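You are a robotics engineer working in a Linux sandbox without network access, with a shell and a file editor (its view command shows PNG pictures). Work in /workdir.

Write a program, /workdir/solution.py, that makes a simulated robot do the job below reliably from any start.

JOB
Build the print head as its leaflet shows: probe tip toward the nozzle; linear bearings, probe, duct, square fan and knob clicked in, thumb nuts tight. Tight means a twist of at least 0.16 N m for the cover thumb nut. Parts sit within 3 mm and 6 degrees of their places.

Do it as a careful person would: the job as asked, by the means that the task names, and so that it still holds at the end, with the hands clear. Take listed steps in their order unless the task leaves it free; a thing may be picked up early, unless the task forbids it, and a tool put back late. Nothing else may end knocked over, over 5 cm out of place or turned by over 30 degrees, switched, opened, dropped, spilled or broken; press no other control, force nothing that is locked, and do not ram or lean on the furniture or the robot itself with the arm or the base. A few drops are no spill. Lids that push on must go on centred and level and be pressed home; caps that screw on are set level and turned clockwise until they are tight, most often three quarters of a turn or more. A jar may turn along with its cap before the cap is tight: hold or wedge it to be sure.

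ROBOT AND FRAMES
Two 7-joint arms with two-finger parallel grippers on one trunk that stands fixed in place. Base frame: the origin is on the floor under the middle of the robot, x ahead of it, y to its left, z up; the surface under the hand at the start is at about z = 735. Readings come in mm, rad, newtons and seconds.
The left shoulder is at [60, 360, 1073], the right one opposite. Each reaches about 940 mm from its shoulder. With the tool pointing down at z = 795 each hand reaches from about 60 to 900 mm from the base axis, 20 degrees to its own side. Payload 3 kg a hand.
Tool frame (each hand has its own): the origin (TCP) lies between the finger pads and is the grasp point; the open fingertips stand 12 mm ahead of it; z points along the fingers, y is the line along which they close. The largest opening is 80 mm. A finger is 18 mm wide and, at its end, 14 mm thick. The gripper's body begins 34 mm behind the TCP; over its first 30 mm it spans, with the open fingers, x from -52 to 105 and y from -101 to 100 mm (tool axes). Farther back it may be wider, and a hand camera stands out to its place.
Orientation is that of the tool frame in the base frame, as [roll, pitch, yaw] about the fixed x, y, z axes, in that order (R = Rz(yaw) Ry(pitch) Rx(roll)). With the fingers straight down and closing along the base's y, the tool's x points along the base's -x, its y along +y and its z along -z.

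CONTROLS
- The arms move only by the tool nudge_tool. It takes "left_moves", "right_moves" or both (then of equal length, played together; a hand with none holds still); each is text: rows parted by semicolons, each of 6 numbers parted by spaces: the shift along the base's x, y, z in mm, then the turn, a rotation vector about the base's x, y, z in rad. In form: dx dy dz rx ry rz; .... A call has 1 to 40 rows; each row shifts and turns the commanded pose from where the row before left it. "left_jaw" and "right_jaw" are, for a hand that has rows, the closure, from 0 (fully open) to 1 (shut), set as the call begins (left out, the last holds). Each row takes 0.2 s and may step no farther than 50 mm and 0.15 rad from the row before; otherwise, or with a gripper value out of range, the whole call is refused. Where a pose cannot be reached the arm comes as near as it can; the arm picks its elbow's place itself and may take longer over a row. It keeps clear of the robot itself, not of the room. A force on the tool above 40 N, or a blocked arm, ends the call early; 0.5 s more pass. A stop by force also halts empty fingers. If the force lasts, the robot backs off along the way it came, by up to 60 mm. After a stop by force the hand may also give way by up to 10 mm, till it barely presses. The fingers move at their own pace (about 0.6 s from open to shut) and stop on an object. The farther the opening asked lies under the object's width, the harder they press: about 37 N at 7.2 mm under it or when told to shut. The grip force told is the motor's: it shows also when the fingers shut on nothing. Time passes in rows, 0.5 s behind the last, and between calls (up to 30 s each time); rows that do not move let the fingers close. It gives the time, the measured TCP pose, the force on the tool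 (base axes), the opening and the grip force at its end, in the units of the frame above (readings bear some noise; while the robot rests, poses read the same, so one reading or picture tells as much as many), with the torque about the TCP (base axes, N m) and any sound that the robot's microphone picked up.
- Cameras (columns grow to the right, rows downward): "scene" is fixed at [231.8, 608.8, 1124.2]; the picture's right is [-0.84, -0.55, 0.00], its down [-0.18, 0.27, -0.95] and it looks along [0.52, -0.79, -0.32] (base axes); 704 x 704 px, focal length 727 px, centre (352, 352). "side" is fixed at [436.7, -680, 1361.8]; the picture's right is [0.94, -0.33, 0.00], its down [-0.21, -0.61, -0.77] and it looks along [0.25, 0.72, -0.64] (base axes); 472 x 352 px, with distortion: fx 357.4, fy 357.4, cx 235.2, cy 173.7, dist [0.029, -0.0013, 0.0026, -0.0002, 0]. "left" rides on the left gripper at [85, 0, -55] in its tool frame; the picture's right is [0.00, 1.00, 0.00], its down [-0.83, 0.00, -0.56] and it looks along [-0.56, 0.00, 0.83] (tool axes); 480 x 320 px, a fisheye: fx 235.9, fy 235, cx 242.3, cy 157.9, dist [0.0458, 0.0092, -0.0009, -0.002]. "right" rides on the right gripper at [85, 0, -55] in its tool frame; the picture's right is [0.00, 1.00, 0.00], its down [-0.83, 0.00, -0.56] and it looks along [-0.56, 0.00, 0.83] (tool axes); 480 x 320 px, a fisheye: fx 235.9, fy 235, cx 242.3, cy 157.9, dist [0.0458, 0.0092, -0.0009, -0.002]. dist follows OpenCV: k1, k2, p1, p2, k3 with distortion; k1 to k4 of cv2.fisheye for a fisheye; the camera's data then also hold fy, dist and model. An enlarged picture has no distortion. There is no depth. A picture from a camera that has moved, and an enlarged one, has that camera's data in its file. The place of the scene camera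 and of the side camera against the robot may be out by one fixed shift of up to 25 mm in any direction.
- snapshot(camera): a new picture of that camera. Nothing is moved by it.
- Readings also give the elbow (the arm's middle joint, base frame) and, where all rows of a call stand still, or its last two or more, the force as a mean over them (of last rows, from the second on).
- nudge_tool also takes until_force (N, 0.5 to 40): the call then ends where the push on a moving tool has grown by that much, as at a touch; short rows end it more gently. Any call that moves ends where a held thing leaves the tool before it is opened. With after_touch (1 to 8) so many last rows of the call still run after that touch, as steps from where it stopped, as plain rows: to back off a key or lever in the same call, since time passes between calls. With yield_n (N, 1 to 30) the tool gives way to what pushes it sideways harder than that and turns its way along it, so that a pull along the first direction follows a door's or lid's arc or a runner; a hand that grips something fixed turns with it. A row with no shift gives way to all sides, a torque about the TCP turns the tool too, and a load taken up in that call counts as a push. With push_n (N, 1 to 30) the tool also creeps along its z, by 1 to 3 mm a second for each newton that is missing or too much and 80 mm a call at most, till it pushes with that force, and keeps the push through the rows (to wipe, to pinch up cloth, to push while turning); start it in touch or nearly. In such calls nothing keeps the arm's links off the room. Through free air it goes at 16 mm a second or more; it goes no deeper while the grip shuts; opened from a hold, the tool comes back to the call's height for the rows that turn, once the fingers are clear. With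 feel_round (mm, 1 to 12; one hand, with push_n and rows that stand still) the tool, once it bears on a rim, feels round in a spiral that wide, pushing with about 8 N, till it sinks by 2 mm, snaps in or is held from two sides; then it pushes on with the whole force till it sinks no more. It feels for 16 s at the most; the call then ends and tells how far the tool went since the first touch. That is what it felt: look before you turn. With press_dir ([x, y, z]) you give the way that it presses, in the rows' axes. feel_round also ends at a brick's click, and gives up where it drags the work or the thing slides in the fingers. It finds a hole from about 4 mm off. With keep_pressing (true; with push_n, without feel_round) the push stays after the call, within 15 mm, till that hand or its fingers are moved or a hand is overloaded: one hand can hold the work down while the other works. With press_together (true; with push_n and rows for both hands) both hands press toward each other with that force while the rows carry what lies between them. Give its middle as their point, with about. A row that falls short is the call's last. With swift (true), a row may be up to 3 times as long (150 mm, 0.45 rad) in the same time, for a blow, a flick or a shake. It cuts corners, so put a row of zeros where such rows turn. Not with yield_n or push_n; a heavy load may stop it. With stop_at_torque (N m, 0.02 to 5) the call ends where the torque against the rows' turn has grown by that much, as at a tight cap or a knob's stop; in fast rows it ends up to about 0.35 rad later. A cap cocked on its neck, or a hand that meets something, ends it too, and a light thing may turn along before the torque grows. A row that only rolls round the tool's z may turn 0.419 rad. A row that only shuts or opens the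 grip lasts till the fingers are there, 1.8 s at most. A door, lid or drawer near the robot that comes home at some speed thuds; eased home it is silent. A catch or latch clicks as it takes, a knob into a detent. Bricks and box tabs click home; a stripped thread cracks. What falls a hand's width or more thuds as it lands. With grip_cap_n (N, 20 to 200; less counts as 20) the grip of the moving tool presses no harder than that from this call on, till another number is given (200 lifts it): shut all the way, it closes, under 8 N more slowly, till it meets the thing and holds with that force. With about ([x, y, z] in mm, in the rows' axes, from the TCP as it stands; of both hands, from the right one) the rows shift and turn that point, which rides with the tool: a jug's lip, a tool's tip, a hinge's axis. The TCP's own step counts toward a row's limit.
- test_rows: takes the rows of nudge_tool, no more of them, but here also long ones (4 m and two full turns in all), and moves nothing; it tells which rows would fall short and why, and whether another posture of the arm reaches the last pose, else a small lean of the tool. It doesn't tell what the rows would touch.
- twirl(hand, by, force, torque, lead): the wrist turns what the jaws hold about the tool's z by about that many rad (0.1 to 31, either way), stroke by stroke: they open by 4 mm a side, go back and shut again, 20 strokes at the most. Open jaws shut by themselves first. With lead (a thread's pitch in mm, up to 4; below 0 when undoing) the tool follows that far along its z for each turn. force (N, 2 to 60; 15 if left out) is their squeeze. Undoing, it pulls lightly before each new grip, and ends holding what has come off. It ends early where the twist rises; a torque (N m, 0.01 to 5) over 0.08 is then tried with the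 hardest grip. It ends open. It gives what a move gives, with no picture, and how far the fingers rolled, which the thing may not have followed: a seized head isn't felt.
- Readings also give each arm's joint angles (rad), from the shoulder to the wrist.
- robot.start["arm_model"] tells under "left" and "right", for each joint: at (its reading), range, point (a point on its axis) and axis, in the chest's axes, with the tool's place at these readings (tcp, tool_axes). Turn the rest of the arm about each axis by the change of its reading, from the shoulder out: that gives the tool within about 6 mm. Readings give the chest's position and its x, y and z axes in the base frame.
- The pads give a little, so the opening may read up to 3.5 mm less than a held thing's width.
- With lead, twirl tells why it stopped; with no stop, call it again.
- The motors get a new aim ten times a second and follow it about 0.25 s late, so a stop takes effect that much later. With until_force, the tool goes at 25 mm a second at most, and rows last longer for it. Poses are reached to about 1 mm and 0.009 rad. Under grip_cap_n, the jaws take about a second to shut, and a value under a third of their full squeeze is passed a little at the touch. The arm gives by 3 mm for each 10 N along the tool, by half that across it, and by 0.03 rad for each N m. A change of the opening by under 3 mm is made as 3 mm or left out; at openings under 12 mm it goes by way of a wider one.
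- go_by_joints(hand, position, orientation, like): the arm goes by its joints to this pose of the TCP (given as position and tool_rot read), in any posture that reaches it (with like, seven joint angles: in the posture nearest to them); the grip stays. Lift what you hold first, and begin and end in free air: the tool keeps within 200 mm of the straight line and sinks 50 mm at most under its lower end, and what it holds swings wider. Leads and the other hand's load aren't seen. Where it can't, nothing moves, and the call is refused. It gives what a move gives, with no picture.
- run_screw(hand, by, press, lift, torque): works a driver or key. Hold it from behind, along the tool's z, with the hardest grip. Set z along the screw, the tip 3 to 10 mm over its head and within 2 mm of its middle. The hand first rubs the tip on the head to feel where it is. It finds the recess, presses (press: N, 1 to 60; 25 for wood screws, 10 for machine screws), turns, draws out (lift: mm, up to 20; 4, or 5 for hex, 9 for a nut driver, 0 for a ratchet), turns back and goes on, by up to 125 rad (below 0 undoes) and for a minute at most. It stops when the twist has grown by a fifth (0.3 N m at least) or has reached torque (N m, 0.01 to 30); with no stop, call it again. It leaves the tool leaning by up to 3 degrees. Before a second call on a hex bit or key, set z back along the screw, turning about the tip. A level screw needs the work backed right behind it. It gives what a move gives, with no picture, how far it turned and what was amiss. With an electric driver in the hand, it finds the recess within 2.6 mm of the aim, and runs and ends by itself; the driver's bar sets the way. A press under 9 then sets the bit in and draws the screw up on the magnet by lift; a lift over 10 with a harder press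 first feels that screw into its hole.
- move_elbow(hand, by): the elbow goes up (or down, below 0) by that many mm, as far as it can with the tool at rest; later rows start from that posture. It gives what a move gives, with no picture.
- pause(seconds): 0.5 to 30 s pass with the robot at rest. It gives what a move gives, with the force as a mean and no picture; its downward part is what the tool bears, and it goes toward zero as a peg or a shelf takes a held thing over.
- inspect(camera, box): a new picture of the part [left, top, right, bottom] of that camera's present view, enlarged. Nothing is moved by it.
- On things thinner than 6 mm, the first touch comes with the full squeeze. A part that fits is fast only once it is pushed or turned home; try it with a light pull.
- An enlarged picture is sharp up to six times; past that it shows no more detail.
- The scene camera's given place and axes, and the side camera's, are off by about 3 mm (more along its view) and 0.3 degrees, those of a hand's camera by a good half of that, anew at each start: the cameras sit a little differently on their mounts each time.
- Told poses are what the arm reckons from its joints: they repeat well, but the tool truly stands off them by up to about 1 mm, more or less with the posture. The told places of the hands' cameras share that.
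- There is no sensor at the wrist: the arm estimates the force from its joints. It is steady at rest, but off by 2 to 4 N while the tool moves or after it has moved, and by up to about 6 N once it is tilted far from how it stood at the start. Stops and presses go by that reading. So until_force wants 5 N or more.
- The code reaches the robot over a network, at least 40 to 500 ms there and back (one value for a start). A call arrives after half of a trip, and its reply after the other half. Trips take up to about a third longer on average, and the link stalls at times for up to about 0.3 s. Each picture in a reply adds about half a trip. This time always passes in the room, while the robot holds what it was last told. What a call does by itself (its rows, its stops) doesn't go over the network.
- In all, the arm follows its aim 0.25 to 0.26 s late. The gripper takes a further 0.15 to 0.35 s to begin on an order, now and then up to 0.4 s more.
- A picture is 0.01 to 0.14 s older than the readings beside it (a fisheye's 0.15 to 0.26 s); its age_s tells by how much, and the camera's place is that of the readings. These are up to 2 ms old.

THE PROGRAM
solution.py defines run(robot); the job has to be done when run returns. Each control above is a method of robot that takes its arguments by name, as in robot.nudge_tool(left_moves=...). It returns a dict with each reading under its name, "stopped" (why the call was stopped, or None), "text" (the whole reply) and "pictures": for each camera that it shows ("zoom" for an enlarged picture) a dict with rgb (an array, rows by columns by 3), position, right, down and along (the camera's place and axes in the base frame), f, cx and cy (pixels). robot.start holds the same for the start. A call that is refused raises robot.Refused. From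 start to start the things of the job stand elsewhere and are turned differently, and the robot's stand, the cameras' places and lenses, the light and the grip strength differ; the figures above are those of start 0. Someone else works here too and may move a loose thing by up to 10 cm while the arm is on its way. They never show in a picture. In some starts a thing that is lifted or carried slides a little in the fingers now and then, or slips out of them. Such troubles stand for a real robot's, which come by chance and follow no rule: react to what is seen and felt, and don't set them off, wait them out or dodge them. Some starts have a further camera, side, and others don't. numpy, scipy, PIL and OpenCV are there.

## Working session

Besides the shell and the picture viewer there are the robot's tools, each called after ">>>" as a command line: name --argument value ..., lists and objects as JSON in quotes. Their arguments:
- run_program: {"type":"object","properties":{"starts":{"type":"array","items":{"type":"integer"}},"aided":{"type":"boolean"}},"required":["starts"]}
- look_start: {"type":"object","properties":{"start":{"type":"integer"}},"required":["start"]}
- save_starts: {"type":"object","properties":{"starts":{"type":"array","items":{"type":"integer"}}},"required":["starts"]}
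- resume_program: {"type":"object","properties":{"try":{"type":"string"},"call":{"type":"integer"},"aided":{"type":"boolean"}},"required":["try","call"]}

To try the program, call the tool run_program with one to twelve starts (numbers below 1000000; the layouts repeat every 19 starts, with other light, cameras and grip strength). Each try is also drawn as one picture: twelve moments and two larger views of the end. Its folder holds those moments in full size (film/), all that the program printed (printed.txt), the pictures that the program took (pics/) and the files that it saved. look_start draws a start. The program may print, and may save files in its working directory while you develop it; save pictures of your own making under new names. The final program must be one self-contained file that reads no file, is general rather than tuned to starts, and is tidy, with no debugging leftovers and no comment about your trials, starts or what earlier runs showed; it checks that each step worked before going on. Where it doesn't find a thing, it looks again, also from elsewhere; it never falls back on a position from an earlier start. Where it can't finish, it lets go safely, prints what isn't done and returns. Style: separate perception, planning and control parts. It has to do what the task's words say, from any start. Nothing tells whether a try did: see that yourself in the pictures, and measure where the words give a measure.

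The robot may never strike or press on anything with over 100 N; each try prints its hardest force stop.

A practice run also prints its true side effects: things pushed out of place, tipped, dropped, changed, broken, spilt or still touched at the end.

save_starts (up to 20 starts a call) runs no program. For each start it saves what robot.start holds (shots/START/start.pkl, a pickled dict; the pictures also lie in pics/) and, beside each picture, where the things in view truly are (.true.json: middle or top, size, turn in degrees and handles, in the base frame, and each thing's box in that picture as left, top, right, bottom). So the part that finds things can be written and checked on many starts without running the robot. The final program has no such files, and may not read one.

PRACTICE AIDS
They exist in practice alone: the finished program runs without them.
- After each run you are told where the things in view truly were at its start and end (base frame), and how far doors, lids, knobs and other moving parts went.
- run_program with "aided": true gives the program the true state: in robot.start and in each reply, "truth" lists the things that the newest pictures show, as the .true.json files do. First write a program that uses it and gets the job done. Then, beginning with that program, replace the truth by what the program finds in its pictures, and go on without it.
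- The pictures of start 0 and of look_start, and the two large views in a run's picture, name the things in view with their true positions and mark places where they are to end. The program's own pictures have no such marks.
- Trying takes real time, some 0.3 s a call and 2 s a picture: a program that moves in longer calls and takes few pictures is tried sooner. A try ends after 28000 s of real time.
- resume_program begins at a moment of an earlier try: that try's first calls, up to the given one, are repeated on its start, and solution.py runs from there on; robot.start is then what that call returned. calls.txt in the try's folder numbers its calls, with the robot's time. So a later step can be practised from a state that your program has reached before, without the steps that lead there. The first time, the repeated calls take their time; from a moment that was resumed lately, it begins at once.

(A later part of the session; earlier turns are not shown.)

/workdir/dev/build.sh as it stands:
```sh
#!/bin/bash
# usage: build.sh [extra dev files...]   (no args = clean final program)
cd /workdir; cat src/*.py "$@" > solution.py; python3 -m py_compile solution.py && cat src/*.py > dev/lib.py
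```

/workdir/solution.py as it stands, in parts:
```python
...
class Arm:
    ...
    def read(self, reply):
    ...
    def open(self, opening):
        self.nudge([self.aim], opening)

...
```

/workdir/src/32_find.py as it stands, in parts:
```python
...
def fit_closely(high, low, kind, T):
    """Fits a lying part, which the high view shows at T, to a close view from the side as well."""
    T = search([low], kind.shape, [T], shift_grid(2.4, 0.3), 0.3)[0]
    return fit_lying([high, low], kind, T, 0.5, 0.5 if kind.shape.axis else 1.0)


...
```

```bash
cd /workdir && cat src/60_build.py; cat dev/x_log.py
```

```text
CLEAR_HEIGHT = 78.0     # over the table, at which a part passes over all of the carriage
CLICK_FORCE = 32.0
TIGHT_TWIST = 0.16      # N m
FREE_RUN = 11 * np.pi   # a nut has a good six turns of thread, and surely runs free for this much of them
NUT_OPENING = 32.0
POKES = [(0.0, 0.0), (0.0, 0.0), *circle(1.1, sides=4), *circle(1.7, sides=8)[1::2]]


@dataclass
class Load:
    """The part in the hand."""
    part: Sighting
    hold: Hold
    gripped: np.ndarray     # its pose in the tool's frame as it was gripped, or after it last slid
    held: np.ndarray        # and as it was last seen
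    slid: bool = False


class Builder(Scout):
    """Takes the parts, puts them on the carriage and checks each."""

    def __init__(self, robot):
        super().__init__(robot)
        self.load = None
        self.lost = None            # a part that has fallen, and about where
        self.delivered = False      # whether the present step's part has been let go at its seat
        self.turned = 0.0           # how far it has been screwed on
        self.doubts = []

    def prepare(self):
        for side in self.arms:
            self.persist(self.calibrate, side)
        self.persist(self.survey)

    def build(self):
        self.prepare()
        for seat in self.bench.open_seats():
            self.planner.failed.clear()
            self.planner.rescued.clear()
            self.delivered = False
            self.persist(self.mount, seat, tries=14)
            self.bench.seated.append(seat)

    def persist(self, step, *arguments, tries=3):
        for left in reversed(range(tries)):
            try:
                return step(*arguments)
            except (Trouble, self.robot.Refused) as trouble:
                if not left:
                    raise Trouble(trouble) from None
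                print(f'Trying again: {trouble}')
                with suppress(Trouble, self.robot.Refused):
                    self.recover()
                    if isinstance(trouble, CarriageLost):
                        self.find_carriage()

    def recover(self):
        """Lifts the hand clear, and notes where its part has fallen if that has slipped out."""
        arm = self.arm
        if self.load and not arm.is_holding:
            self.load, self.lost = None, Sighting(self.load.part.kind, arm.tool @ self.load.held)
        if not self.load:
            arm.release(min(arm.opening + 6, FULL_OPENING))
        arm.rise(TABLE_Z + 120 - arm.aim[2, 3])
        arm.unwind()

    def finish(self):
        """Lays down what is still held and clears the hands away."""
        for step in (self.recover, self.lay_aside) if self.load else ():
            with suppress(Trouble, self.robot.Refused):
                step()
        for arm in sorted(self.arms.values(), key=lambda arm: arm is not self.arm):
            with suppress(Trouble):
                self.persist(self.park, arm)

    # ----- taking, carrying and laying down

    def take(self, part, carry):
        self.use(carry.side)
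        arm, kind, grip = self.arm, part.kind, carry.hold.grip
        to_tool = carry.take.twin @ carry.hold.tool
        self.travel(self.planner.overlook(arm.side, arm.mount, part.pose @ to_tool, part.middle), FULL_OPENING)
        high = arm.look(part.middle, kind.shape.radius + 18)
        seen = sight(high, kind, part.cue_spot)
        self.follow(part, seen.pose, seen.score)

        self.planner.failed.append((carry.side, carry.hold))
        tool = part.pose @ to_tool
        hover = shifted(tool, (TABLE_Z + kind.shape.high[2] + 20 - tool[2, 3]) * UP)
        arm.go(shifted(hover, max(10, TABLE_Z + 85 - hover[2, 3]) * UP), step=15, opening=grip.width + TAKE_PLAYS[0])
        if arm.lower(hover, 12, 5):
            raise Trouble(f'something is in the way over the {kind.name}')
        arm.trim(0.8)
        low = arm.look(part.middle, kind.shape.radius + 8)
        T = fit_closely(high, low, kind, part.pose)
        self.follow(part, T, score(low, kind.shape, T))

        tool = part.pose @ to_tool
        if carry.take.play != TAKE_PLAYS[0]:
            arm.open(grip.width + carry.take.play)
        arm.lower(tool, 10, 4)
        if arm.tool[2, 3] > tool[2, 3] + 3.5:
            raise Trouble(f'the fingers met something at the {kind.name}')
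        arm.open(0)
        if abs(arm.opening - (grip.width - 0.9)) > 2.2:
            raise Trouble(f'the fingers did not close on the {kind.name} as they should')
        miss = (inverse(arm.tool) @ tool)[:3, 3]
        held = shifted(inverse(carry.hold.tool), miss * (1, 0, 1))
        self.load = Load(part, carry.hold, held, held)
        if part in self.bench.loose:
            self.bench.loose.remove(part)
        arm.rise(20)

    def follow(self, part, T, merit):
        """Takes a fresh pose for a part. If the part has gone or moved much, it has to be planned for anew."""
        T, before = part.kind.like(T, part.pose), part.pose
        if merit > LIKELY - 0.07:
            part.pose = T
            if gap_between(T, before) < 6 and angle_between(T, before) < 0.15:
                return
        elif part.kind is not CARRIAGE:
            self.bench.loose.remove(part)
            self.arm.rise(TABLE_Z + 100 - self.arm.aim[2, 3])
            self.arm.open(FULL_OPENING)
            self.seek(part.kind, part.middle)
        if part.kind is CARRIAGE:
            self.find_carriage()
        raise Trouble(f'the {part.kind.name} is not where it was seen')

    def carry_to(self, goal):
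        load = self.load
        self.travel(goal, load=apply(load.held, load.part.kind.shape.corners), but=load.part)
        self.check_load()

    def check_load(self):
        """Looks how the part sits in the fingers."""
        arm, load = self.arm, self.load
        kind = load.part.kind
        if not arm.is_holding:
            raise Trouble(f'the {kind.name} slipped out of the fingers')
        if kind is not CARRIAGE:
            view = arm.look(apply(arm.tool @ load.held, kind.shape.middle), kind.shape.radius + 9)
            load.held, _ = fit_held(view, kind, load.hold.grip, arm.tool, load.gripped)
            if gap_between(load.held, load.gripped) > 1.5:
                load.gripped, load.slid = load.held, True

    def lay_down(self, target, stance):
        arm, load = self.arm, self.load
        self.carry_to(shifted(target @ stance.twin @ inverse(load.held), 25 * UP))
        tool = target @ stance.twin @ inverse(load.held)
        arm.go(shifted(tool, 22 * UP))
        arm.lower(shifted(tool, -4 * UP), 8, 2)
        if arm.tool[2, 3] > tool[2, 3] + 6:
            self.bench.clutter = np.r_[self.bench.clutter, target[None, :3, 3]]
            raise Trouble(f'there is no room to lay the {load.part.kind.name} down')
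        arm.release(load.hold.grip.width + stance.play)
        self.load = None
        if load.part.kind is CARRIAGE:
            self.bench.carriage = target
        else:
            self.bench.loose.append(Sighting(load.part.kind, target, 1.0, views=2))
        arm.rise(load.part.kind.shape.high[2] + 20)

    def lay_aside(self):
        """Lays the held part on a free place."""
        _, target, carry = self.planner.relay(self.load.part, {(self.arm.side, self.load.hold): Stance(np.eye(4), 0, 0)})
        if carry:
            self.lay_down(target, carry.put)
        else:
            self.lay_down(self.load.part.kind.like(self.load.part.pose, self.arm.tool @ self.load.held), Stance(np.eye(4), PUT_PLAY, 0))

    def shift(self, part, target, carry):
        """Moves a thing to another place on the table."""
        if carry is None:
            raise Trouble(f'there is no way to move the {part.kind.name}')
        self.take(part, carry)
        self.lay_down(target, carry.put)

    def rescue(self, part):
        """Takes a part that lies tilted or cramped as best it can, and lays it on a free place."""
        way, put = self.planner.rescue(part)
        if way is None:
            raise Trouble(f'the fingers cannot get at the {part.kind.name}')
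        self.use(way.side)
        self.planner.rescued.append(way.take)
        self.bench.loose = [other for other in self.bench.loose if other is not part]
        arm, self.lost = self.arm, part
        self.travel(shifted(way.take, (TABLE_Z + 115 - way.take[2, 3]) * UP), way.opening)
        arm.trim(0.5)
        arm.lower(way.take, 8, 3)
        arm.open(0)
        if not arm.is_holding:
            raise Trouble(f'the fingers missed the {part.kind.name}')
        arm.rise(25, 3)
        self.travel(shifted(put, 25 * UP), load=apply(way.held, part.kind.shape.corners))
        self.lost = Sighting(part.kind, put @ way.held)
        arm.lower(shifted(put, -12 * UP), 7, 2)
        arm.release(way.opening + 10)
        arm.rise(TABLE_Z + 115 - arm.aim[2, 3])

    def retrieve(self, seat):
        """Finds the part that has fallen, and sees that it lies properly on the table unless it is in its seat."""
        for _ in range(4):
            part = self.find_carriage() if self.lost.kind is CARRIAGE else self.hunt(self.lost.kind, self.lost.middle)
            if part is None:
                break
            if part.kind is seat.kind and self.seat_error(part, seat) < (1.8 if self.delivered else seat.entry - 1):
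                self.lost, self.delivered = None, True
                return
            if tilt_of(part.pose) < 0.15 and part.pose[2, 3] < TABLE_Z + 3:
                self.bench.loose.append(Sighting(part.kind, level_pose(*part.pose[:2, 3], TABLE_Z, yaw_of(part.pose)), 1.0, views=2))
                break
            self.rescue(part)
        self.lost, self.delivered = None, False

    def bring_near(self):
        """Brings the carriage to where both arms reach all of it."""
        target = self.planner.handy_pose()
        if target is None:
            return
        for part in self.planner.in_the_way(target):
            keep_off = apply(target, outer_points(CARRIAGE.shape))
            self.shift(part, *self.planner.relay(part, self.planner.takes(part), keep_off=keep_off)[1:])
        carriage = Sighting(CARRIAGE, self.bench.carriage)
        self.shift(carriage, target, self.planner.carry_to_table(carriage, target))

    # ----- mounting

    def mount(self, seat):
        if self.lost:
            self.retrieve(seat)
        if not self.delivered:
            if self.load and self.load.part.kind is not seat.kind:
                self.lay_aside()
            if not self.load:
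                self.fetch(seat)
            self.insert(seat)
        self.fasten(seat)

    def fetch(self, seat):
        """Takes up the part for a seat, by way of a free place if no one hold serves at both ends."""
        planner = self.planner
        if not self.bench.seated and planner.stretch(self.bench.carriage[:3, 3]) > 0.2:
            self.bring_near()
        part = self.locate(seat.kind)
        carry = planner.carry_to_seat(part, seat)
        if carry is None or carry.cost > 4:
            cost, target, first_leg = planner.relay(part, planner.takes(part), seat)
            if min(cost, carry.cost if carry else np.inf) > 5 + 20 * len(planner.rescued):
                self.rescue(part)
                raise Trouble(f'the {seat.kind.name} lay too cramped to be held properly')
            if carry is None or cost + 1.5 < carry.cost:
                self.shift(part, target, first_leg)
                part = self.bench.loose[-1]
                carry = planner.carry_to_seat(part, seat)
        if carry is None:
            raise Trouble(f'no arm can bring the {seat.kind.name} to its seat')
        self.take(part, carry)

    def view_seat(self, seat, radius):
        """A picture of the carriage round a seat, past the held part."""
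        arm = self.arm
        middle = (apply(self.bench.carriage, seat.place) + seat.entry * UP + arm.tool[:3, 3]) / 2
        return arm.look(middle, radius, self.bench.mounted() + [(seat.kind.shape, arm.tool @ self.load.held)])

    def follow_carriage(self, views, reaches=(4, 3, 2, 1.4, 1.0, 0.7, 0.5)):
        T = fit_flat(views, CARRIAGE.shape, self.bench.carriage, reaches)
        if score(views[-1], CARRIAGE.shape, T) < 0.5:
            raise CarriageLost('the carriage is not where it was')
        self.bench.carriage = T

    def insert(self, seat):
        """Lowers the held part into its seat, feeling round if it will not go in, and lets go."""
        arm, load = self.arm, self.load
        stance = self.planner.puts(load.part, seat).get((arm.side, load.hold))
        if stance is None:
            self.lay_aside()
            raise Trouble(f'the {seat.kind.name} has to be held another way')

        def tool_at(height, offset=(0, 0)):
            return self.bench.carriage @ shifted(seat.pose, (*offset, height)) @ stance.twin @ inverse(load.held)

        self.carry_to(tool_at(max(seat.entry + 35, CLEAR_HEIGHT - seat.place[2])))
        views = [self.view_seat(seat, 75)]
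        self.follow_carriage(views)
        for offset in POKES:
            free_depth = seat.entry - self.planner.lowest_free(tool_at, np.arange(seat.slide, seat.entry + 1, 0.5), arm.opening)
            if free_depth < 2.5 or (load.slid and len(self.planner.failed) < 4):
                break
            arm.go(tool_at(seat.entry + 5), step=20)
            self.follow_carriage(views + [self.view_seat(seat, 60)], (2, 1.4, 1.0, 0.7, 0.5))
            self.check_load()
            views = []
            arm.sounds.clear()
            arm.settle(tool_at(seat.entry + 2.5, offset))
            arm.lower(tool_at(seat.slide or -6, offset), 12)
            depth = (tool_at(seat.entry) - arm.tool)[2, 3]
            if depth > min(3, 0.55 * free_depth) or self.heard_click or not arm.is_holding:
                if seat.fixing == 'clicks' and not seat.slide and not self.heard_click and arm.is_holding:
                    arm.lower(shifted(arm.aim, -20 * UP), CLICK_FORCE, 1)
                arm.release(load.hold.grip.width + PUT_PLAY)
                self.load, self.delivered, self.turned = None, True, 0.0
                return
            arm.rise(5)
        arm.rise(TABLE_Z + 120 - arm.aim[2, 3])
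        self.lay_aside()
        raise Trouble(f"the {seat.kind.name} {'slid in the fingers' if load.slid else 'did not go in as it was held'}")

    @property
    def heard_click(self):
        return any('snap' in sound or 'click' in sound for sound in self.arm.sounds)

    def fasten(self, seat):
        """Checks a part that has been let go at its seat, and presses or screws it home."""
        tight = seat.fixing == 'screws' and self.screw(seat)
        for presses in range(3):
            height = self.height_in_seat(seat)
            if height < 1.8 and (seat.fixing != 'clicks' or self.heard_click or presses == 2):
                break
            if seat.fixing == 'screws' and height < seat.entry + 2:
                raise Trouble(f'the {seat.kind.name} stands {height:.1f} mm over its seat')
            if presses == 2 or height > seat.entry + 2:
                self.lost = Sighting(seat.kind, self.bench.carriage @ seat.pose)
                raise Trouble(f'the {seat.kind.name} is not in its seat')
            self.press(seat)
        if seat.fixing == 'clicks' and not self.heard_click:
            self.doubts.append(f'the {seat.kind.name} is in place, but no click was heard')
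        if seat.fixing == 'screws' and not tight:
            self.doubts.append(f'a {seat.kind.name} is down, but its twist was not felt to reach {TIGHT_TWIST} N m')

    def height_in_seat(self, seat):
        arm, bench = self.arm, self.bench
        arm.rise(TABLE_Z + max(CLEAR_HEIGHT + 12, seat.place[2] + seat.entry + 55) - arm.aim[2, 3])
        arm.open(FULL_OPENING)
        view = arm.look(apply(bench.carriage, seat.place), 70, bench.mounted() + [(seat.kind.shape, bench.carriage @ seat.pose)])
        self.follow_carriage([view])
        view.blockers[-1] = (CARRIAGE.shape, bench.carriage)
        return self.seat_error(fit_seated([view], seat.kind, bench.carriage @ seat.pose), seat)

    def seat_error(self, part, seat):
        """How far a part stands over a seat; infinite if it is not in line with it."""
        target = self.bench.carriage @ seat.pose
        error = inverse(target) @ part.kind.like(part.pose, target)
        in_line = part.score > LIKELY - 0.07 and np.hypot(*error[:2, 3]) < 2.6 and abs(yaw_of(error)) < 0.09 and tilt_of(error) < 0.15
        return error[2, 3] if in_line else np.inf

    def press(self, seat):
        """Presses on the middle of a part with shut fingers."""
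        arm, target = self.arm, self.bench.carriage @ seat.pose
        points = apply(target, outer_points(seat.kind.shape))
        top = np.append(target[:2, 3], round_about(points, target[:3, 3], 9)[:, 2].max(initial=0))
        goal, cost = self.planner.upright_at(arm.side, top, arm.heading, np.r_[self.bench.obstacles(), points])
        if cost == np.inf:
            raise Trouble(f'there is no room to press the {seat.kind.name} home')
        arm.go(shifted(goal, (arm.aim - goal)[2, 3] * UP), shifted(goal, (seat.entry + 4) * UP), opening=0, step=20)
        arm.lower(shifted(goal, -15 * UP), CLICK_FORCE if seat.fixing == 'clicks' else 10, 1)

    # ----- screwing

    def screw(self, seat):
        """Runs a nut down and tightens it, until the carriage begins to turn along. Tells whether it felt tight."""
        arm, point = self.arm, self.over_nut(seat)
        first, last = self.planner.stroke(arm.side, point, NUT_OPENING)
        if first - last < 1.2:
            raise Trouble('there is no room to turn the thumb nut')
        arm.open(NUT_OPENING)
        upright = tool_pose(point, np.clip(arm.heading, last, first))
        arm.go(shifted(upright, max(0.0, (arm.aim - upright)[2, 3]) * UP))
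        arm.lower(upright, 12, 4)
        readings, drags = [], 0
        while self.turned < 2 * FREE_RUN and drags < 3:
            if arm.heading < last + 0.5 or (arm.tool - arm.aim)[2, 3] < 3:
                self.bear_on_nut(seat, first)
            readings.append(self.turn_nut(min(max(FREE_RUN - self.turned, 0.25), arm.heading - last - 0.2)))
            dragged = self.carriage_turn(seat) > 0.04
            if dragged or np.mean(readings[-4:]) - np.median(readings) > TIGHT_TWIST:
                twist = np.mean([self.turn_nut(0.035) for _ in range(5)]) - np.median(readings)
                drags += self.carriage_turn(seat) > 0.04
                if twist > TIGHT_TWIST:
                    break
        else:
            twist = 0.0
        arm.roll(self.over_nut(seat), arm.heading, NUT_OPENING)
        return twist > TIGHT_TWIST

    def over_nut(self, seat):
        return apply(self.bench.carriage, seat.place) + 18.5 * UP

    def bear_on_nut(self, seat, heading):
        """Grips a nut afresh and bears down on it, which keeps the carriage from turning along."""
        arm, point = self.arm, self.over_nut(seat)
        arm.roll(point, arm.heading, NUT_OPENING)
        arm.roll(point, heading)
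        arm.open(0)
        if abs(arm.opening - NUT.grips[0].width) > 2.5:
            raise Trouble('the fingers did not close on the thumb nut')
        arm.roll(point - np.clip(0.17 * arm.squeeze, 4, 6) * UP, heading)

    def turn_nut(self, angle):
        """Turns the nut on; gives the reading of the twist."""
        self.arm.roll(self.arm.aim[:3, 3], self.arm.heading - angle)
        self.turned += angle
        return self.arm.twist

    def carriage_turn(self, seat):
        """How far the carriage has turned along with a nut since the last look."""
        bench, pivot = self.bench, apply(self.bench.carriage, seat.place)
        view = self.arm.look(pivot - 30 * UP, 90, [(NUT.shape, bench.carriage @ seat.pose)])
        before, shape = bench.carriage, bench.head().shape
        T = fit_swivelled(view, shape, before, pivot)
        if score(view, shape, T) < LIKELY:
            self.turned = max(self.turned, FREE_RUN)
            raise CarriageLost('the carriage has turned away')
        bench.carriage = T
        return wrap(yaw_of(before) - yaw_of(T))


def run(robot):
    builder = Builder(robot)
    try:
        builder.build()
    except Trouble as trouble:
        print(f'Gave up: {trouble}')
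    builder.finish()
    missing = [seat.kind.name for seat in builder.bench.open_seats()]
    print('Not mounted: ' + ', '.join(missing) if missing else 'The print head is built.')
    for doubt in builder.doubts:
        print(f'In doubt: {doubt}')


import pickle,time,sys,traceback,io
np.set_printoptions(precision=1,suppress=True,linewidth=200)
LOG=[]; SPY=None; FLOG=open('log.txt','w')
NAMES={'bed probe':'probe','linear bearing':'bearing','air duct':'duct','round blower':'blower','extruder motor':'motor','extruder cover':'cover','cover thumb nut':'thumb nut','feed knob':'knob','head carriage':'carriage'}
KIND={k.name:k for k in KINDS+(CARRIAGE,)}
_print=print
def say(*a): _print(SPY.n,*a,file=FLOG,flush=True)
def print(*a,**k):
    if k: return _print(*a,**k)
    _print(SPY.n,*[str(x)[:170] for x in a]); say('!!',*a)
def true_pose(e):
    k=KIND[NAMES.get(e['name'],e['name'])]
    return k,level_pose(*e['centre'],np.radians(e['yaw']))@pose(-k.shape.middle)
class Spy:
    def __init__(s,r): s.r=r; s.start=r.start; s.Refused=r.Refused; s.n=0; s.f=open('calls2.txt','w')
    def __getattr__(s,name):
        def call(**k):
            try: o=getattr(s.r,name)(**k)
            finally: s.n+=1
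            for p in (o.get('pictures') or {}).values(): p['n']=s.n
            side='left' if 'left_moves' in k or k.get('hand')=='left' else 'right'
            if f'{side}_position' in o:
                kk={a[-7:]:(b.count(';')+1 if 'moves' in a else round(float(b),2) if isinstance(b,float) else b) for a,b in k.items()}
                extra=[l for l in o['text'].split('\n') if not l.startswith(('left_','right_','time_s','chest')) and 'joints allow' not in l]
                print(s.n,'t%.0f'%o['time_s'],name[:5],side[0],kk,o[side+'_position'],'F',o[side+'_force'],'Mz',o[side+'_moment'][2],'w',o[side+'_grip_width'],o[side+'_gripper_force'],'q',np.array(o[side+'_joint angles'])[[0,1,2,6]],'|',' '.join(extra).replace(': the force on the tool changed by as much as was asked; the commanded pose now lies on the row\'s line, as far along as the tool got','')[:400],file=s.f,flush=True)
            else: print(s.n,name,k.get('camera'),file=s.f,flush=True)
            return o
        return call
_vinit=View.__init__
def _init(self,picture,*a,**k):
    _vinit(self,picture,*a,**k); self.meta={q:v for q,v in picture.items() if q!='rgb'}
View.__init__=_init
def d6(A,B):
    D=inverse(A)@B; return '%s%s'%(D[:3,3],np.degrees(turn_between(np.eye(4),D)))
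def plain(x):
    if isinstance(x,View): return dict(view=x.meta,err=inverse(x.told)@x.camera,told=x.told,blockers=plain(x.blockers),usual=x.usual_table)
    if isinstance(x,Shape): return ('shape',next((q.name for q in KIND.values() if q.shape is x),None) or (len(x.solids)>20 and 'head') or int(round(2*abs(x.corners[:,1][x.corners[:,2]>11]).min())))
    if isinstance(x,Kind): return ('kind',x.name)
    if isinstance(x,Grip): return ('grip',vars(x))
    if isinstance(x,Seat): return ('seat',SEATS.index(x))
    if isinstance(x,Sighting): return ('sighting',x.kind.name,x.pose.copy(),x.score,x.views)
    if isinstance(x,Bench): return ('bench',x.carriage,plain(x.seated),plain(x.loose),x.clutter,x.ground)
    if isinstance(x,(list,tuple)): return [plain(y) for y in x]
    return x
DEPTH=[0]
def record(name,tell):
    f=globals()[name]
    def g(*a):
        if DEPTH[0]: return f(*a)
        args=plain(a); DEPTH[0]+=1
        try: r=f(*a); t=tell(r,*a)
        finally: DEPTH[0]-=1
        LOG.append((SPY.n,name,args,plain(r)))
        if t: say(name,t)
        return r
    globals()[name]=g
record('sightings',lambda r,v,k:None)
record('sight',lambda r,v,k,*a:'%s %.2f %s'%(k.name,r.score,r.middle))
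record('sight_carriage',lambda r,*a:'%.2f %s'%(r.score,r.pose[:3,3]))
record('calibrate',lambda r,*a:'%s %s'%(d6(np.eye(4),r[0]),r[1][:3,3]))
record('fit_lying',lambda r,vs,k,T,*a:'%s %.2f'%(d6(T,r),score(vs[-1],k.shape,r)))
record('fit_closely',lambda r,h,l,k,T:'%s %.2f %.2f'%(d6(T,r),score(h,k.shape,r),score(l,k.shape,r)))
record('strange_spots',lambda r,*a:str(r))
record('sight_fallen',lambda r,vs,k,sp:'%s %.2f %s tilt %.0f'%(k.name,r.score,r.middle,np.degrees(tilt_of(r.pose))))
record('fit_flat',lambda r,vs,sh,T,*a:'%s %.2f'%(d6(T,r),score(vs[-1],sh,r)))
record('fit_swivelled',lambda r,v,sh,T,*a:'%s %.2f'%(d6(T,r),score(v,sh,r)))
record('fit_held',lambda r,v,k,g,tool,held,*a:'%s %.2f'%(d6(np.eye(4),r[0]@inverse(held)),r[1]))
record('fit_seated',lambda r,vs,k,T,*a:'%s %.2f'%(d6(T,r.pose),r.score))
record('clutter_in',lambda r,*a:len(r))
def trace(name,tell,after=None):
    f=getattr(Builder,name)
    def g(self,*a):
        if tell: say('>',name,tell(self,*a))
        r=f(self,*a)
        if after: say('<',name,after(self,r))
        return r
    setattr(Builder,name,g)
def _mount(b,seat):
    LOG.append((SPY.n,'mount',plain([seat,b.bench]),{s:(a.mount_error,a.usual_table,a.aim,a.mount) for s,a in b.arms.items()}))
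    pickle.dump(LOG,open('log.pkl','wb')); return '======== '+seat.kind.name
trace('mount',_mount)
trace('take',lambda b,p,c:'%s %s %.2f v%d %s g%d f%d lean %.2f play %d cost %.1f'%(p.kind.name,p.middle,p.score,p.views,c.side,p.kind.grips.index(c.hold.grip),c.hold.flipped,c.hold.lean,c.take.play,c.cost),lambda b,r:b.arm.opening)
trace('rescue',lambda b,p:p.kind.name,lambda b,r:'')
trace('lay_down',lambda b,T,s:T[:3,3]); trace('press',lambda b,s:'',lambda b,r:b.arm.sounds)
trace('turn_nut',None,lambda b,r:'%.2f %.2f push %.1f'%(b.turned,r,(b.arm.tool-b.arm.aim)[2,3])); trace('screw',lambda b,s:'',lambda b,r:r)
_resc=Planner.rescue
def _rs(self,part):
    LOG.append((SPY.n,'rescue',plain([part,self.bench]),None)); w,put=_resc(self,part)
    if w: say('way',w.side,w.take[:3,3],'lean %.2f open %.0f cost %.1f tilt after %.0f'%(-w.take[2,0],w.opening,w.cost,np.degrees(part.kind.tilt(put@w.held))),put[:3,3])
    return w,put
Planner.rescue=_rs
_lower=Arm.lower
def _lw(self,goal,force,*a):
    r=_lower(self,goal,force,*a); say('lower',force,r,(self.tool-goal)[:3,3],self.sounds); return r
Arm.lower=_lw
_run=run
def run(robot):
    global SPY
    SPY=Spy(robot); t0=time.time()
    try: _run(SPY)
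    except Exception: traceback.print_exc(file=sys.stdout)
    pickle.dump(LOG,open('log.pkl','wb')); _print('real %.0f cpu %.0f'%(time.time()-t0,time.process_time()))
```

```bash
cd /workdir && sed -i 's/0.5, 0.5 if kind.shape.axis else 1.0)/0.5, 0.2 if kind.shape.axis else 0.7)/' src/32_find.py && dev/build.sh dev/x_log.py && python3 -c "import ast;ast.parse(open('solution.py').read())" && wc solution.py
```

```text
  2283  13267 113641 solution.py
```

>>> run_program --starts '[2,5,6,13,9,10,11,12]'

```text
start 2: the program ran to its end; ended at 1124 s after 776 calls; force stops 0; side effects: none; picture: runs/026_start2/film.png
truly, at the start (base frame, mm): head carriage middle [598.0, -91.0, 767.0], turned -89.0 degrees; extruder motor middle [720.0, -14.0, 763.0], turned 89.0 degrees; extruder body middle [601.0, 177.0, 744.0], turned 67.0 degrees; drive gear middle [416.0, 71.0, 742.0], turned -76.0 degrees; idler wheel middle [504.0, 12.0, 740.0], turned 134.0 degrees; extruder cover middle [442.0, 149.0, 738.0], turned 80.0 degrees; hot end middle [629.0, -227.0, 743.0], turned 47.0 degrees; round blower middle [588.0, -426.0, 742.0], turned -90.0 degrees; cover thumb nut middle [430.0, -48.0, 741.0], turned 96.0 degrees; cover thumb nut middle [568.0, 10.0, 741.0], turned 116.0 degrees; feed knob middle [487.0, -50.0, 740.0], turned -3.0 degrees; square fan middle [743.0, -259.0, 740.0], turned 139.0 degrees; air duct middle [544.0, -256.0, 746.0], turned -65.0 degrees; bed probe middle [630.0, -282.0, 741.0], turned -83.0 degrees; linear bearing middle [397.0, -392.0, 742.0], turned 20.0 degrees; linear bearing middle [397.0, -183.0, 743.0], turned 70.0 degrees
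truly, at the end (base frame, mm): head carriage middle [610.0, -70.0, 767.0], turned -118.0 degrees; extruder motor middle [633.0, -74.0, 769.0], turned 152.0 degrees; extruder body middle [633.0, -74.0, 774.0], turned -117.0 degrees; drive gear middle [633.0, -74.0, 774.0], turned -114.0 degrees; idler wheel middle [641.0, -59.0, 776.0], turned 115.0 degrees; extruder cover middle [633.0, -74.0, 786.0], turned 62.0 degrees; hot end middle [588.0, -41.0, 773.0], turned -117.0 degrees; round blower middle [566.0, -87.0, 748.0], turned -117.0 degrees; cover thumb nut middle [652.0, -36.0, 796.0], turned 22.0 degrees; cover thumb nut middle [614.0, -111.0, 796.0], turned 116.0 degrees; feed knob middle [633.0, -74.0, 796.0], turned -22.0 degrees; square fan middle [599.0, -47.0, 787.0], turned -28.0 degrees; air duct middle [545.0, -51.0, 753.0], turned -117.0 degrees; bed probe middle [601.0, -9.0, 755.0], turned 63.0 degrees; linear bearing middle [683.0, -66.0, 748.0], turned -117.0 degrees; linear bearing middle [655.0, -119.0, 748.0], turned 62.0 degrees
78 Trying again: the probe is not where it was seen
215 Trying again: the carriage is not where it was
403 Trying again: the right hand stopped in row 2 (right hand): the held thing left the tool; the commanded pose is now the measured one
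565 Trying again: the carriage is not where it was
686 Trying again: the knob slid in the fingers
776 The print head is built.
real 2107 cpu 126

start 5: the program ran to its end; ended at 1239 s after 668 calls; force stops 1, the hardest at 40 N; side effects: none; picture: runs/026_start5/film.png
truly, at the start (base frame, mm): head carriage middle [542.0, 83.0, 767.0], turned -99.0 degrees; extruder motor middle [629.0, 269.0, 763.0], turned 138.0 degrees; extruder body middle [535.0, 238.0, 744.0], turned 107.0 degrees; drive gear middle [367.0, -10.0, 742.0], turned 65.0 degrees; idler wheel middle [641.0, -26.0, 740.0], turned -12.0 degrees; extruder cover middle [412.0, 294.0, 738.0], turned -60.0 degrees; hot end middle [507.0, -46.0, 743.0], turned 53.0 degrees; round blower middle [615.0, -79.0, 742.0], turned -83.0 degrees; cover thumb nut middle [388.0, 160.0, 741.0], turned 94.0 degrees; cover thumb nut middle [395.0, 36.0, 741.0], turned -117.0 degrees; feed knob middle [347.0, 132.0, 740.0], turned 97.0 degrees; square fan middle [560.0, -235.0, 740.0], turned 172.0 degrees; air duct middle [501.0, -114.0, 746.0], turned -70.0 degrees; bed probe middle [507.0, -196.0, 741.0], turned -177.0 degrees; linear bearing middle [634.0, -142.0, 742.0], turned 70.0 degrees; linear bearing middle [335.0, -60.0, 742.0], turned -25.0 degrees
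truly, at the end (base frame, mm): head carriage middle [574.0, 96.0, 767.0], turned -155.0 degrees; extruder motor middle [590.0, 79.0, 769.0], turned 25.0 degrees; extruder body middle [590.0, 79.0, 774.0], turned -155.0 degrees; drive gear middle [590.0, 79.0, 774.0], turned 20.0 degrees; idler wheel middle [605.0, 86.0, 776.0], turned 41.0 degrees; extruder cover middle [590.0, 79.0, 786.0], turned 24.0 degrees; hot end middle [574.0, 132.0, 773.0], turned -155.0 degrees; round blower middle [529.0, 109.0, 748.0], turned -155.0 degrees; cover thumb nut middle [628.0, 97.0, 796.0], turned -16.0 degrees; cover thumb nut middle [552.0, 62.0, 796.0], turned -171.0 degrees; feed knob middle [590.0, 79.0, 796.0], turned -39.0 degrees; square fan middle [580.0, 121.0, 787.0], turned -155.0 degrees; air duct middle [534.0, 150.0, 753.0], turned -155.0 degrees; bed probe middle [606.0, 147.0, 755.0], turned -156.0 degrees; linear bearing middle [634.0, 54.0, 748.0], turned 25.0 degrees; linear bearing middle [580.0, 29.0, 748.0], turned -156.0 degrees
102 Trying again: the fingers missed the bearing
668 The print head is built.
668 In doubt: the probe is in place, but no click was heard
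real 2341 cpu 103

start 6: the program ran to its end; ended at 1142 s after 752 calls; force stops 0; side effects: none; picture: runs/026_start6/film.png
truly, at the start (base frame, mm): head carriage middle [596.0, -30.0, 767.0], turned 108.0 degrees; extruder motor middle [401.0, 284.0, 763.0], turned 152.0 degrees; extruder body middle [502.0, 293.0, 744.0], turned 95.0 degrees; drive gear middle [387.0, 139.0, 742.0], turned -90.0 degrees; idler wheel middle [434.0, 78.0, 740.0], turned 5.0 degrees; extruder cover middle [632.0, 158.0, 738.0], turned -28.0 degrees; hot end middle [752.0, -239.0, 743.0], turned 37.0 degrees; round blower middle [383.0, -22.0, 742.0], turned -102.0 degrees; cover thumb nut middle [589.0, 296.0, 741.0], turned 49.0 degrees; cover thumb nut middle [455.0, 192.0, 741.0], turned -27.0 degrees; feed knob middle [359.0, 63.0, 740.0], turned 175.0 degrees; square fan middle [500.0, -246.0, 740.0], turned -70.0 degrees; air duct middle [460.0, -72.0, 746.0], turned -89.0 degrees; bed probe middle [675.0, -294.0, 741.0], turned -29.0 degrees; linear bearing middle [536.0, 85.0, 742.0], turned 81.0 degrees; linear bearing middle [456.0, 130.0, 742.0], turned 24.0 degrees
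truly, at the end (base frame, mm): head carriage middle [612.0, -30.0, 767.0], turned 88.0 degrees; extruder motor middle [590.0, -37.0, 769.0], turned 178.0 degrees; extruder body middle [590.0, -38.0, 774.0], turned 88.0 degrees; drive gear middle [590.0, -37.0, 774.0], turned -82.0 degrees; idler wheel middle [589.0, -55.0, 776.0], turned -6.0 degrees; extruder cover middle [590.0, -38.0, 786.0], turned -92.0 degrees; hot end middle [645.0, -47.0, 773.0], turned 88.0 degrees; round blower middle [644.0, 4.0, 748.0], turned 88.0 degrees; cover thumb nut middle [591.0, 5.0, 796.0], turned -46.0 degrees; cover thumb nut middle [589.0, -79.0, 796.0], turned -11.0 degrees; feed knob middle [590.0, -37.0, 796.0], turned -117.0 degrees; square fan middle [632.0, -47.0, 787.0], turned -92.0 degrees; air duct middle [678.0, -19.0, 753.0], turned 88.0 degrees; bed probe middle [646.0, -82.0, 755.0], turned 88.0 degrees; linear bearing middle [550.0, -6.0, 748.0], turned -92.0 degrees; linear bearing middle [548.0, -66.0, 748.0], turned -92.0 degrees
204 Trying again: the hot end lay too cramped to be held properly
239 Trying again: the hot end slid in the fingers
752 The print head is built.
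real 2219 cpu 137

start 13: the program ran to its end; ended at 1004 s after 679 calls; force stops 0; side effects: none; picture: runs/026_start13/film.png
truly, at the start (base frame, mm): head carriage middle [779.0, -14.0, 767.0], turned -126.0 degrees; extruder motor middle [657.0, 243.0, 763.0], turned -165.0 degrees; extruder body middle [822.0, 227.0, 744.0], turned 171.0 degrees; drive gear middle [599.0, 287.0, 742.0], turned 95.0 degrees; idler wheel middle [557.0, 295.0, 740.0], turned -87.0 degrees; extruder cover middle [541.0, 167.0, 738.0], turned -170.0 degrees; hot end middle [711.0, 142.0, 743.0], turned 165.0 degrees; round blower middle [674.0, -235.0, 742.0], turned -24.0 degrees; cover thumb nut middle [619.0, 110.0, 741.0], turned -48.0 degrees; cover thumb nut middle [559.0, 71.0, 741.0], turned -149.0 degrees; feed knob middle [485.0, 97.0, 740.0], turned -116.0 degrees; square fan middle [633.0, -51.0, 740.0], turned -117.0 degrees; air duct middle [632.0, -157.0, 746.0], turned -68.0 degrees; bed probe middle [648.0, -332.0, 741.0], turned -137.0 degrees; linear bearing middle [560.0, -79.0, 742.0], turned -100.0 degrees; linear bearing middle [693.0, -297.0, 742.0], turned 77.0 degrees
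truly, at the end (base frame, mm): head carriage middle [716.0, -4.0, 767.0], turned -149.0 degrees; extruder motor middle [734.0, -19.0, 769.0], turned 121.0 degrees; extruder body middle [734.0, -19.0, 774.0], turned -149.0 degrees; drive gear middle [734.0, -19.0, 774.0], turned 15.0 degrees; idler wheel middle [748.0, -10.0, 776.0], turned -101.0 degrees; extruder cover middle [733.0, -19.0, 786.0], turned 30.0 degrees; hot end middle [712.0, 33.0, 773.0], turned -149.0 degrees; round blower middle [670.0, 5.0, 748.0], turned -149.0 degrees; cover thumb nut middle [770.0, 2.0, 796.0], turned -120.0 degrees; cover thumb nut middle [698.0, -41.0, 796.0], turned -116.0 degrees; feed knob middle [734.0, -19.0, 796.0], turned 74.0 degrees; square fan middle [719.0, 21.0, 787.0], turned 31.0 degrees; air duct middle [671.0, 46.0, 753.0], turned -149.0 degrees; bed probe middle [741.0, 53.0, 755.0], turned -149.0 degrees; linear bearing middle [729.0, -70.0, 748.0], turned 30.0 degrees; linear bearing middle [780.0, -39.0, 748.0], turned 31.0 degrees
93 Trying again: the left hand stopped in row 2 (left hand): the held thing left the tool; the commanded pose is now the measured one
679 The print head is built.
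real 1809 cpu 91

start 9: the program ran to its end; ended at 934 s after 600 calls; force stops 0; side effects: none; picture: runs/026_start9/film.png
truly, at the start (base frame, mm): head carriage middle [530.0, -11.0, 767.0], turned -66.0 degrees; extruder motor middle [644.0, -148.0, 763.0], turned -85.0 degrees; extruder body middle [603.0, 153.0, 744.0], turned 6.0 degrees; drive gear middle [477.0, 113.0, 742.0], turned -135.0 degrees; idler wheel middle [483.0, 165.0, 740.0], turned -141.0 degrees; extruder cover middle [398.0, 189.0, 738.0], turned -121.0 degrees; hot end middle [496.0, -177.0, 743.0], turned 18.0 degrees; round blower middle [526.0, -320.0, 742.0], turned 64.0 degrees; cover thumb nut middle [380.0, 74.0, 741.0], turned -1.0 degrees; cover thumb nut middle [460.0, -339.0, 741.0], turned -127.0 degrees; feed knob middle [327.0, 145.0, 740.0], turned -30.0 degrees; square fan middle [585.0, -222.0, 740.0], turned 178.0 degrees; air duct middle [431.0, -178.0, 746.0], turned -101.0 degrees; bed probe middle [497.0, -256.0, 741.0], turned 70.0 degrees; linear bearing middle [298.0, -92.0, 742.0], turned 50.0 degrees; linear bearing middle [392.0, -395.0, 742.0], turned -106.0 degrees
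truly, at the end (base frame, mm): head carriage middle [513.0, 17.0, 767.0], turned -117.0 degrees; extruder motor middle [537.0, 14.0, 769.0], turned -117.0 degrees; extruder body middle [536.0, 14.0, 774.0], turned -117.0 degrees; drive gear middle [537.0, 14.0, 774.0], turned -151.0 degrees; idler wheel middle [544.0, 29.0, 776.0], turned -104.0 degrees; extruder cover middle [537.0, 14.0, 786.0], turned -117.0 degrees; hot end middle [491.0, 46.0, 773.0], turned -116.0 degrees; round blower middle [469.0, 0.0, 748.0], turned -117.0 degrees; cover thumb nut middle [517.0, -23.0, 796.0], turned -81.0 degrees; cover thumb nut middle [556.0, 51.0, 796.0], turned 160.0 degrees; feed knob middle [537.0, 14.0, 796.0], turned -134.0 degrees; square fan middle [503.0, 40.0, 787.0], turned -27.0 degrees; air duct middle [449.0, 35.0, 753.0], turned -118.0 degrees; bed probe middle [504.0, 79.0, 755.0], turned -117.0 degrees; linear bearing middle [587.0, 22.0, 748.0], turned 63.0 degrees; linear bearing middle [559.0, -31.0, 748.0], turned -117.0 degrees
600 The print head is built.
real 1864 cpu 83

start 10: the program ran to its end; ended at 1286 s after 672 calls; force stops 0; side effects: none; picture: runs/026_start10/film.png
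truly, at the start (base frame, mm): head carriage middle [521.0, -99.0, 767.0], turned -93.0 degrees; extruder motor middle [593.0, -244.0, 763.0], turned -173.0 degrees; extruder body middle [415.0, 64.0, 744.0], turned -20.0 degrees; drive gear middle [387.0, -77.0, 742.0], turned -4.0 degrees; idler wheel middle [674.0, -8.0, 740.0], turned 165.0 degrees; extruder cover middle [600.0, 56.0, 738.0], turned -165.0 degrees; hot end middle [489.0, -355.0, 743.0], turned -166.0 degrees; round blower middle [415.0, -419.0, 742.0], turned -69.0 degrees; cover thumb nut middle [451.0, 162.0, 741.0], turned 138.0 degrees; cover thumb nut middle [378.0, 139.0, 741.0], turned 141.0 degrees; feed knob middle [665.0, -123.0, 740.0], turned 81.0 degrees; square fan middle [675.0, -297.0, 740.0], turned 151.0 degrees; air duct middle [470.0, -238.0, 746.0], turned -82.0 degrees; bed probe middle [356.0, -197.0, 741.0], turned -54.0 degrees; linear bearing middle [355.0, -110.0, 742.0], turned -97.0 degrees; linear bearing middle [554.0, -434.0, 742.0], turned -16.0 degrees
truly, at the end (base frame, mm): head carriage middle [519.0, -71.0, 767.0], turned -139.0 degrees; extruder motor middle [540.0, -82.0, 769.0], turned 131.0 degrees; extruder body middle [540.0, -82.0, 774.0], turned -139.0 degrees; drive gear middle [540.0, -82.0, 774.0], turned -34.0 degrees; idler wheel middle [552.0, -71.0, 776.0], turned -151.0 degrees; extruder cover middle [539.0, -82.0, 786.0], turned 41.0 degrees; hot end middle [510.0, -35.0, 773.0], turned -139.0 degrees; round blower middle [473.0, -70.0, 748.0], turned -139.0 degrees; cover thumb nut middle [508.0, -109.0, 796.0], turned 93.0 degrees; cover thumb nut middle [571.0, -55.0, 796.0], turned -14.0 degrees; feed knob middle [540.0, -82.0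, 796.0], turned 41.0 degrees; square fan middle [518.0, -45.0, 787.0], turned -49.0 degrees; air duct middle [466.0, -29.0, 753.0], turned -138.0 degrees; bed probe middle [534.0, -10.0, 755.0], turned 41.0 degrees; linear bearing middle [544.0, -133.0, 748.0], turned -139.0 degrees; linear bearing middle [589.0, -93.0, 748.0], turned 40.0 degrees
73 Trying again: the probe is not where it was seen
263 Trying again: the extruder body slid in the fingers
300 Trying again: the right hand stopped in row 7 (right hand): the held thing left the tool; the commanded pose is now the measured one
672 The print head is built.
real 2384 cpu 104

start 11: the program ran to its end; ended at 1112 s after 689 calls; force stops 0; side effects: none; picture: runs/026_start11/film.png
truly, at the start (base frame, mm): head carriage middle [605.0, 83.0, 767.0], turned -1.0 degrees; extruder motor middle [451.0, 347.0, 763.0], turned -152.0 degrees; extruder body middle [559.0, 268.0, 744.0], turned -100.0 degrees; drive gear middle [376.0, 311.0, 742.0], turned -165.0 degrees; idler wheel middle [653.0, 258.0, 740.0], turned -170.0 degrees; extruder cover middle [461.0, 268.0, 738.0], turned 172.0 degrees; hot end middle [511.0, -93.0, 743.0], turned 179.0 degrees; round blower middle [370.0, 110.0, 742.0], turned -166.0 degrees; cover thumb nut middle [444.0, 117.0, 741.0], turned 26.0 degrees; cover thumb nut middle [361.0, 195.0, 741.0], turned 147.0 degrees; feed knob middle [418.0, 205.0, 740.0], turned 37.0 degrees; square fan middle [443.0, -197.0, 740.0], turned 5.0 degrees; air duct middle [494.0, 3.0, 746.0], turned -98.0 degrees; bed probe middle [434.0, 47.0, 741.0], turned 31.0 degrees; linear bearing middle [339.0, 265.0, 742.0], turned -164.0 degrees; linear bearing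 middle [369.0, 11.0, 742.0], turned -121.0 degrees
truly, at the end (base frame, mm): head carriage middle [616.0, 84.0, 767.0], turned -30.0 degrees; extruder motor middle [620.0, 107.0, 769.0], turned 60.0 degrees; extruder body middle [619.0, 107.0, 774.0], turned -30.0 degrees; drive gear middle [620.0, 106.0, 774.0], turned 85.0 degrees; idler wheel middle [604.0, 115.0, 776.0], turned 121.0 degrees; extruder cover middle [619.0, 107.0, 786.0], turned -30.0 degrees; hot end middle [586.0, 63.0, 773.0], turned -30.0 degrees; round blower middle [630.0, 39.0, 748.0], turned -30.0 degrees; cover thumb nut middle [583.0, 128.0, 796.0], turned 24.0 degrees; cover thumb nut middle [656.0, 86.0, 796.0], turned -20.0 degrees; feed knob middle [620.0, 107.0, 796.0], turned 166.0 degrees; square fan middle [592.0, 74.0, 787.0], turned -30.0 degrees; air duct middle [594.0, 20.0, 753.0], turned -29.0 degrees; bed probe middle [553.0, 78.0, 755.0], turned -30.0 degrees; linear bearing middle [614.0, 157.0, 748.0], turned 150.0 degrees; linear bearing middle [666.0, 127.0, 748.0], turned 150.0 degrees
226 Trying again: the duct is not in its seat
400 Trying again: the cover is not where it was seen
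689 The print head is built.
real 2002 cpu 142

start 12: the program ran to its end; ended at 561 s after 352 calls; force stops 0; side effects: none; picture: runs/026_start12/film.png
truly, at the start (base frame, mm): head carriage middle [600.0, 11.0, 767.0], turned -91.0 degrees; extruder motor middle [736.0, 175.0, 763.0], turned 72.0 degrees; extruder body middle [617.0, 229.0, 744.0], turned 42.0 degrees; drive gear middle [481.0, 196.0, 742.0], turned 107.0 degrees; idler wheel middle [406.0, 39.0, 740.0], turned -50.0 degrees; extruder cover middle [453.0, 267.0, 738.0], turned 139.0 degrees; hot end middle [593.0, -157.0, 743.0], turned 134.0 degrees; round blower middle [571.0, -255.0, 742.0], turned 144.0 degrees; cover thumb nut middle [488.0, 48.0, 741.0], turned -114.0 degrees; cover thumb nut middle [468.0, 136.0, 741.0], turned 12.0 degrees; feed knob middle [561.0, 113.0, 740.0], turned 35.0 degrees; square fan middle [741.0, -46.0, 740.0], turned 173.0 degrees; air duct middle [531.0, -143.0, 746.0], turned -126.0 degrees; bed probe middle [435.0, -283.0, 741.0], turned 0.0 degrees; linear bearing middle [667.0, -160.0, 742.0], turned -144.0 degrees; linear bearing middle [652.0, -279.0, 742.0], turned -4.0 degrees
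truly, at the end (base frame, mm): head carriage middle [608.0, 15.0, 767.0], turned -91.0 degrees; extruder motor middle [736.0, 175.0, 763.0], turned 72.0 degrees; extruder body middle [617.0, 229.0, 744.0], turned 42.0 degrees; drive gear middle [481.0, 196.0, 742.0], turned 107.0 degrees; idler wheel middle [406.0, 39.0, 740.0], turned -50.0 degrees; extruder cover middle [453.0, 267.0, 738.0], turned 139.0 degrees; hot end middle [593.0, -157.0, 743.0], turned 134.0 degrees; round blower middle [571.0, -255.0, 742.0], turned 144.0 degrees; cover thumb nut middle [488.0, 48.0, 741.0], turned -114.0 degrees; cover thumb nut middle [468.0, 136.0, 741.0], turned 12.0 degrees; feed knob middle [561.0, 113.0, 740.0], turned 35.0 degrees; square fan middle [741.0, -46.0, 740.0], turned 173.0 degrees; air duct middle [545.0, -113.0, 746.0], turned 61.0 degrees; bed probe middle [573.0, 67.0, 755.0], turned -91.0 degrees; linear bearing middle [671.0, 52.0, 748.0], turned -91.0 degrees; linear bearing middle [670.0, -8.0, 748.0], turned -92.0 degrees
151 Trying again: the right hand stopped in row 5 (right hand): the held thing left the tool; the commanded pose is now the measured one
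185 Trying again: the right hand fell short
198 Trying again: the right hand fell short
211 Trying again: the right hand fell short
232 Trying again: the right hand fell short
245 Trying again: the right hand fell short
258 Trying again: the right hand fell short
271 Trying again: the right hand fell short
284 Trying again: the right hand fell short
297 Trying again: the right hand fell short
310 Trying again: the right hand fell short
323 Trying again: the right hand fell short
336 Trying again: the right hand fell short
349 Gave up: the right hand fell short
352 Not mounted: duct, blower, hot end, motor, extruder body, idler wheel, drive gear, cover, thumb nut, thumb nut, knob, square fan
real 616 cpu 76
```

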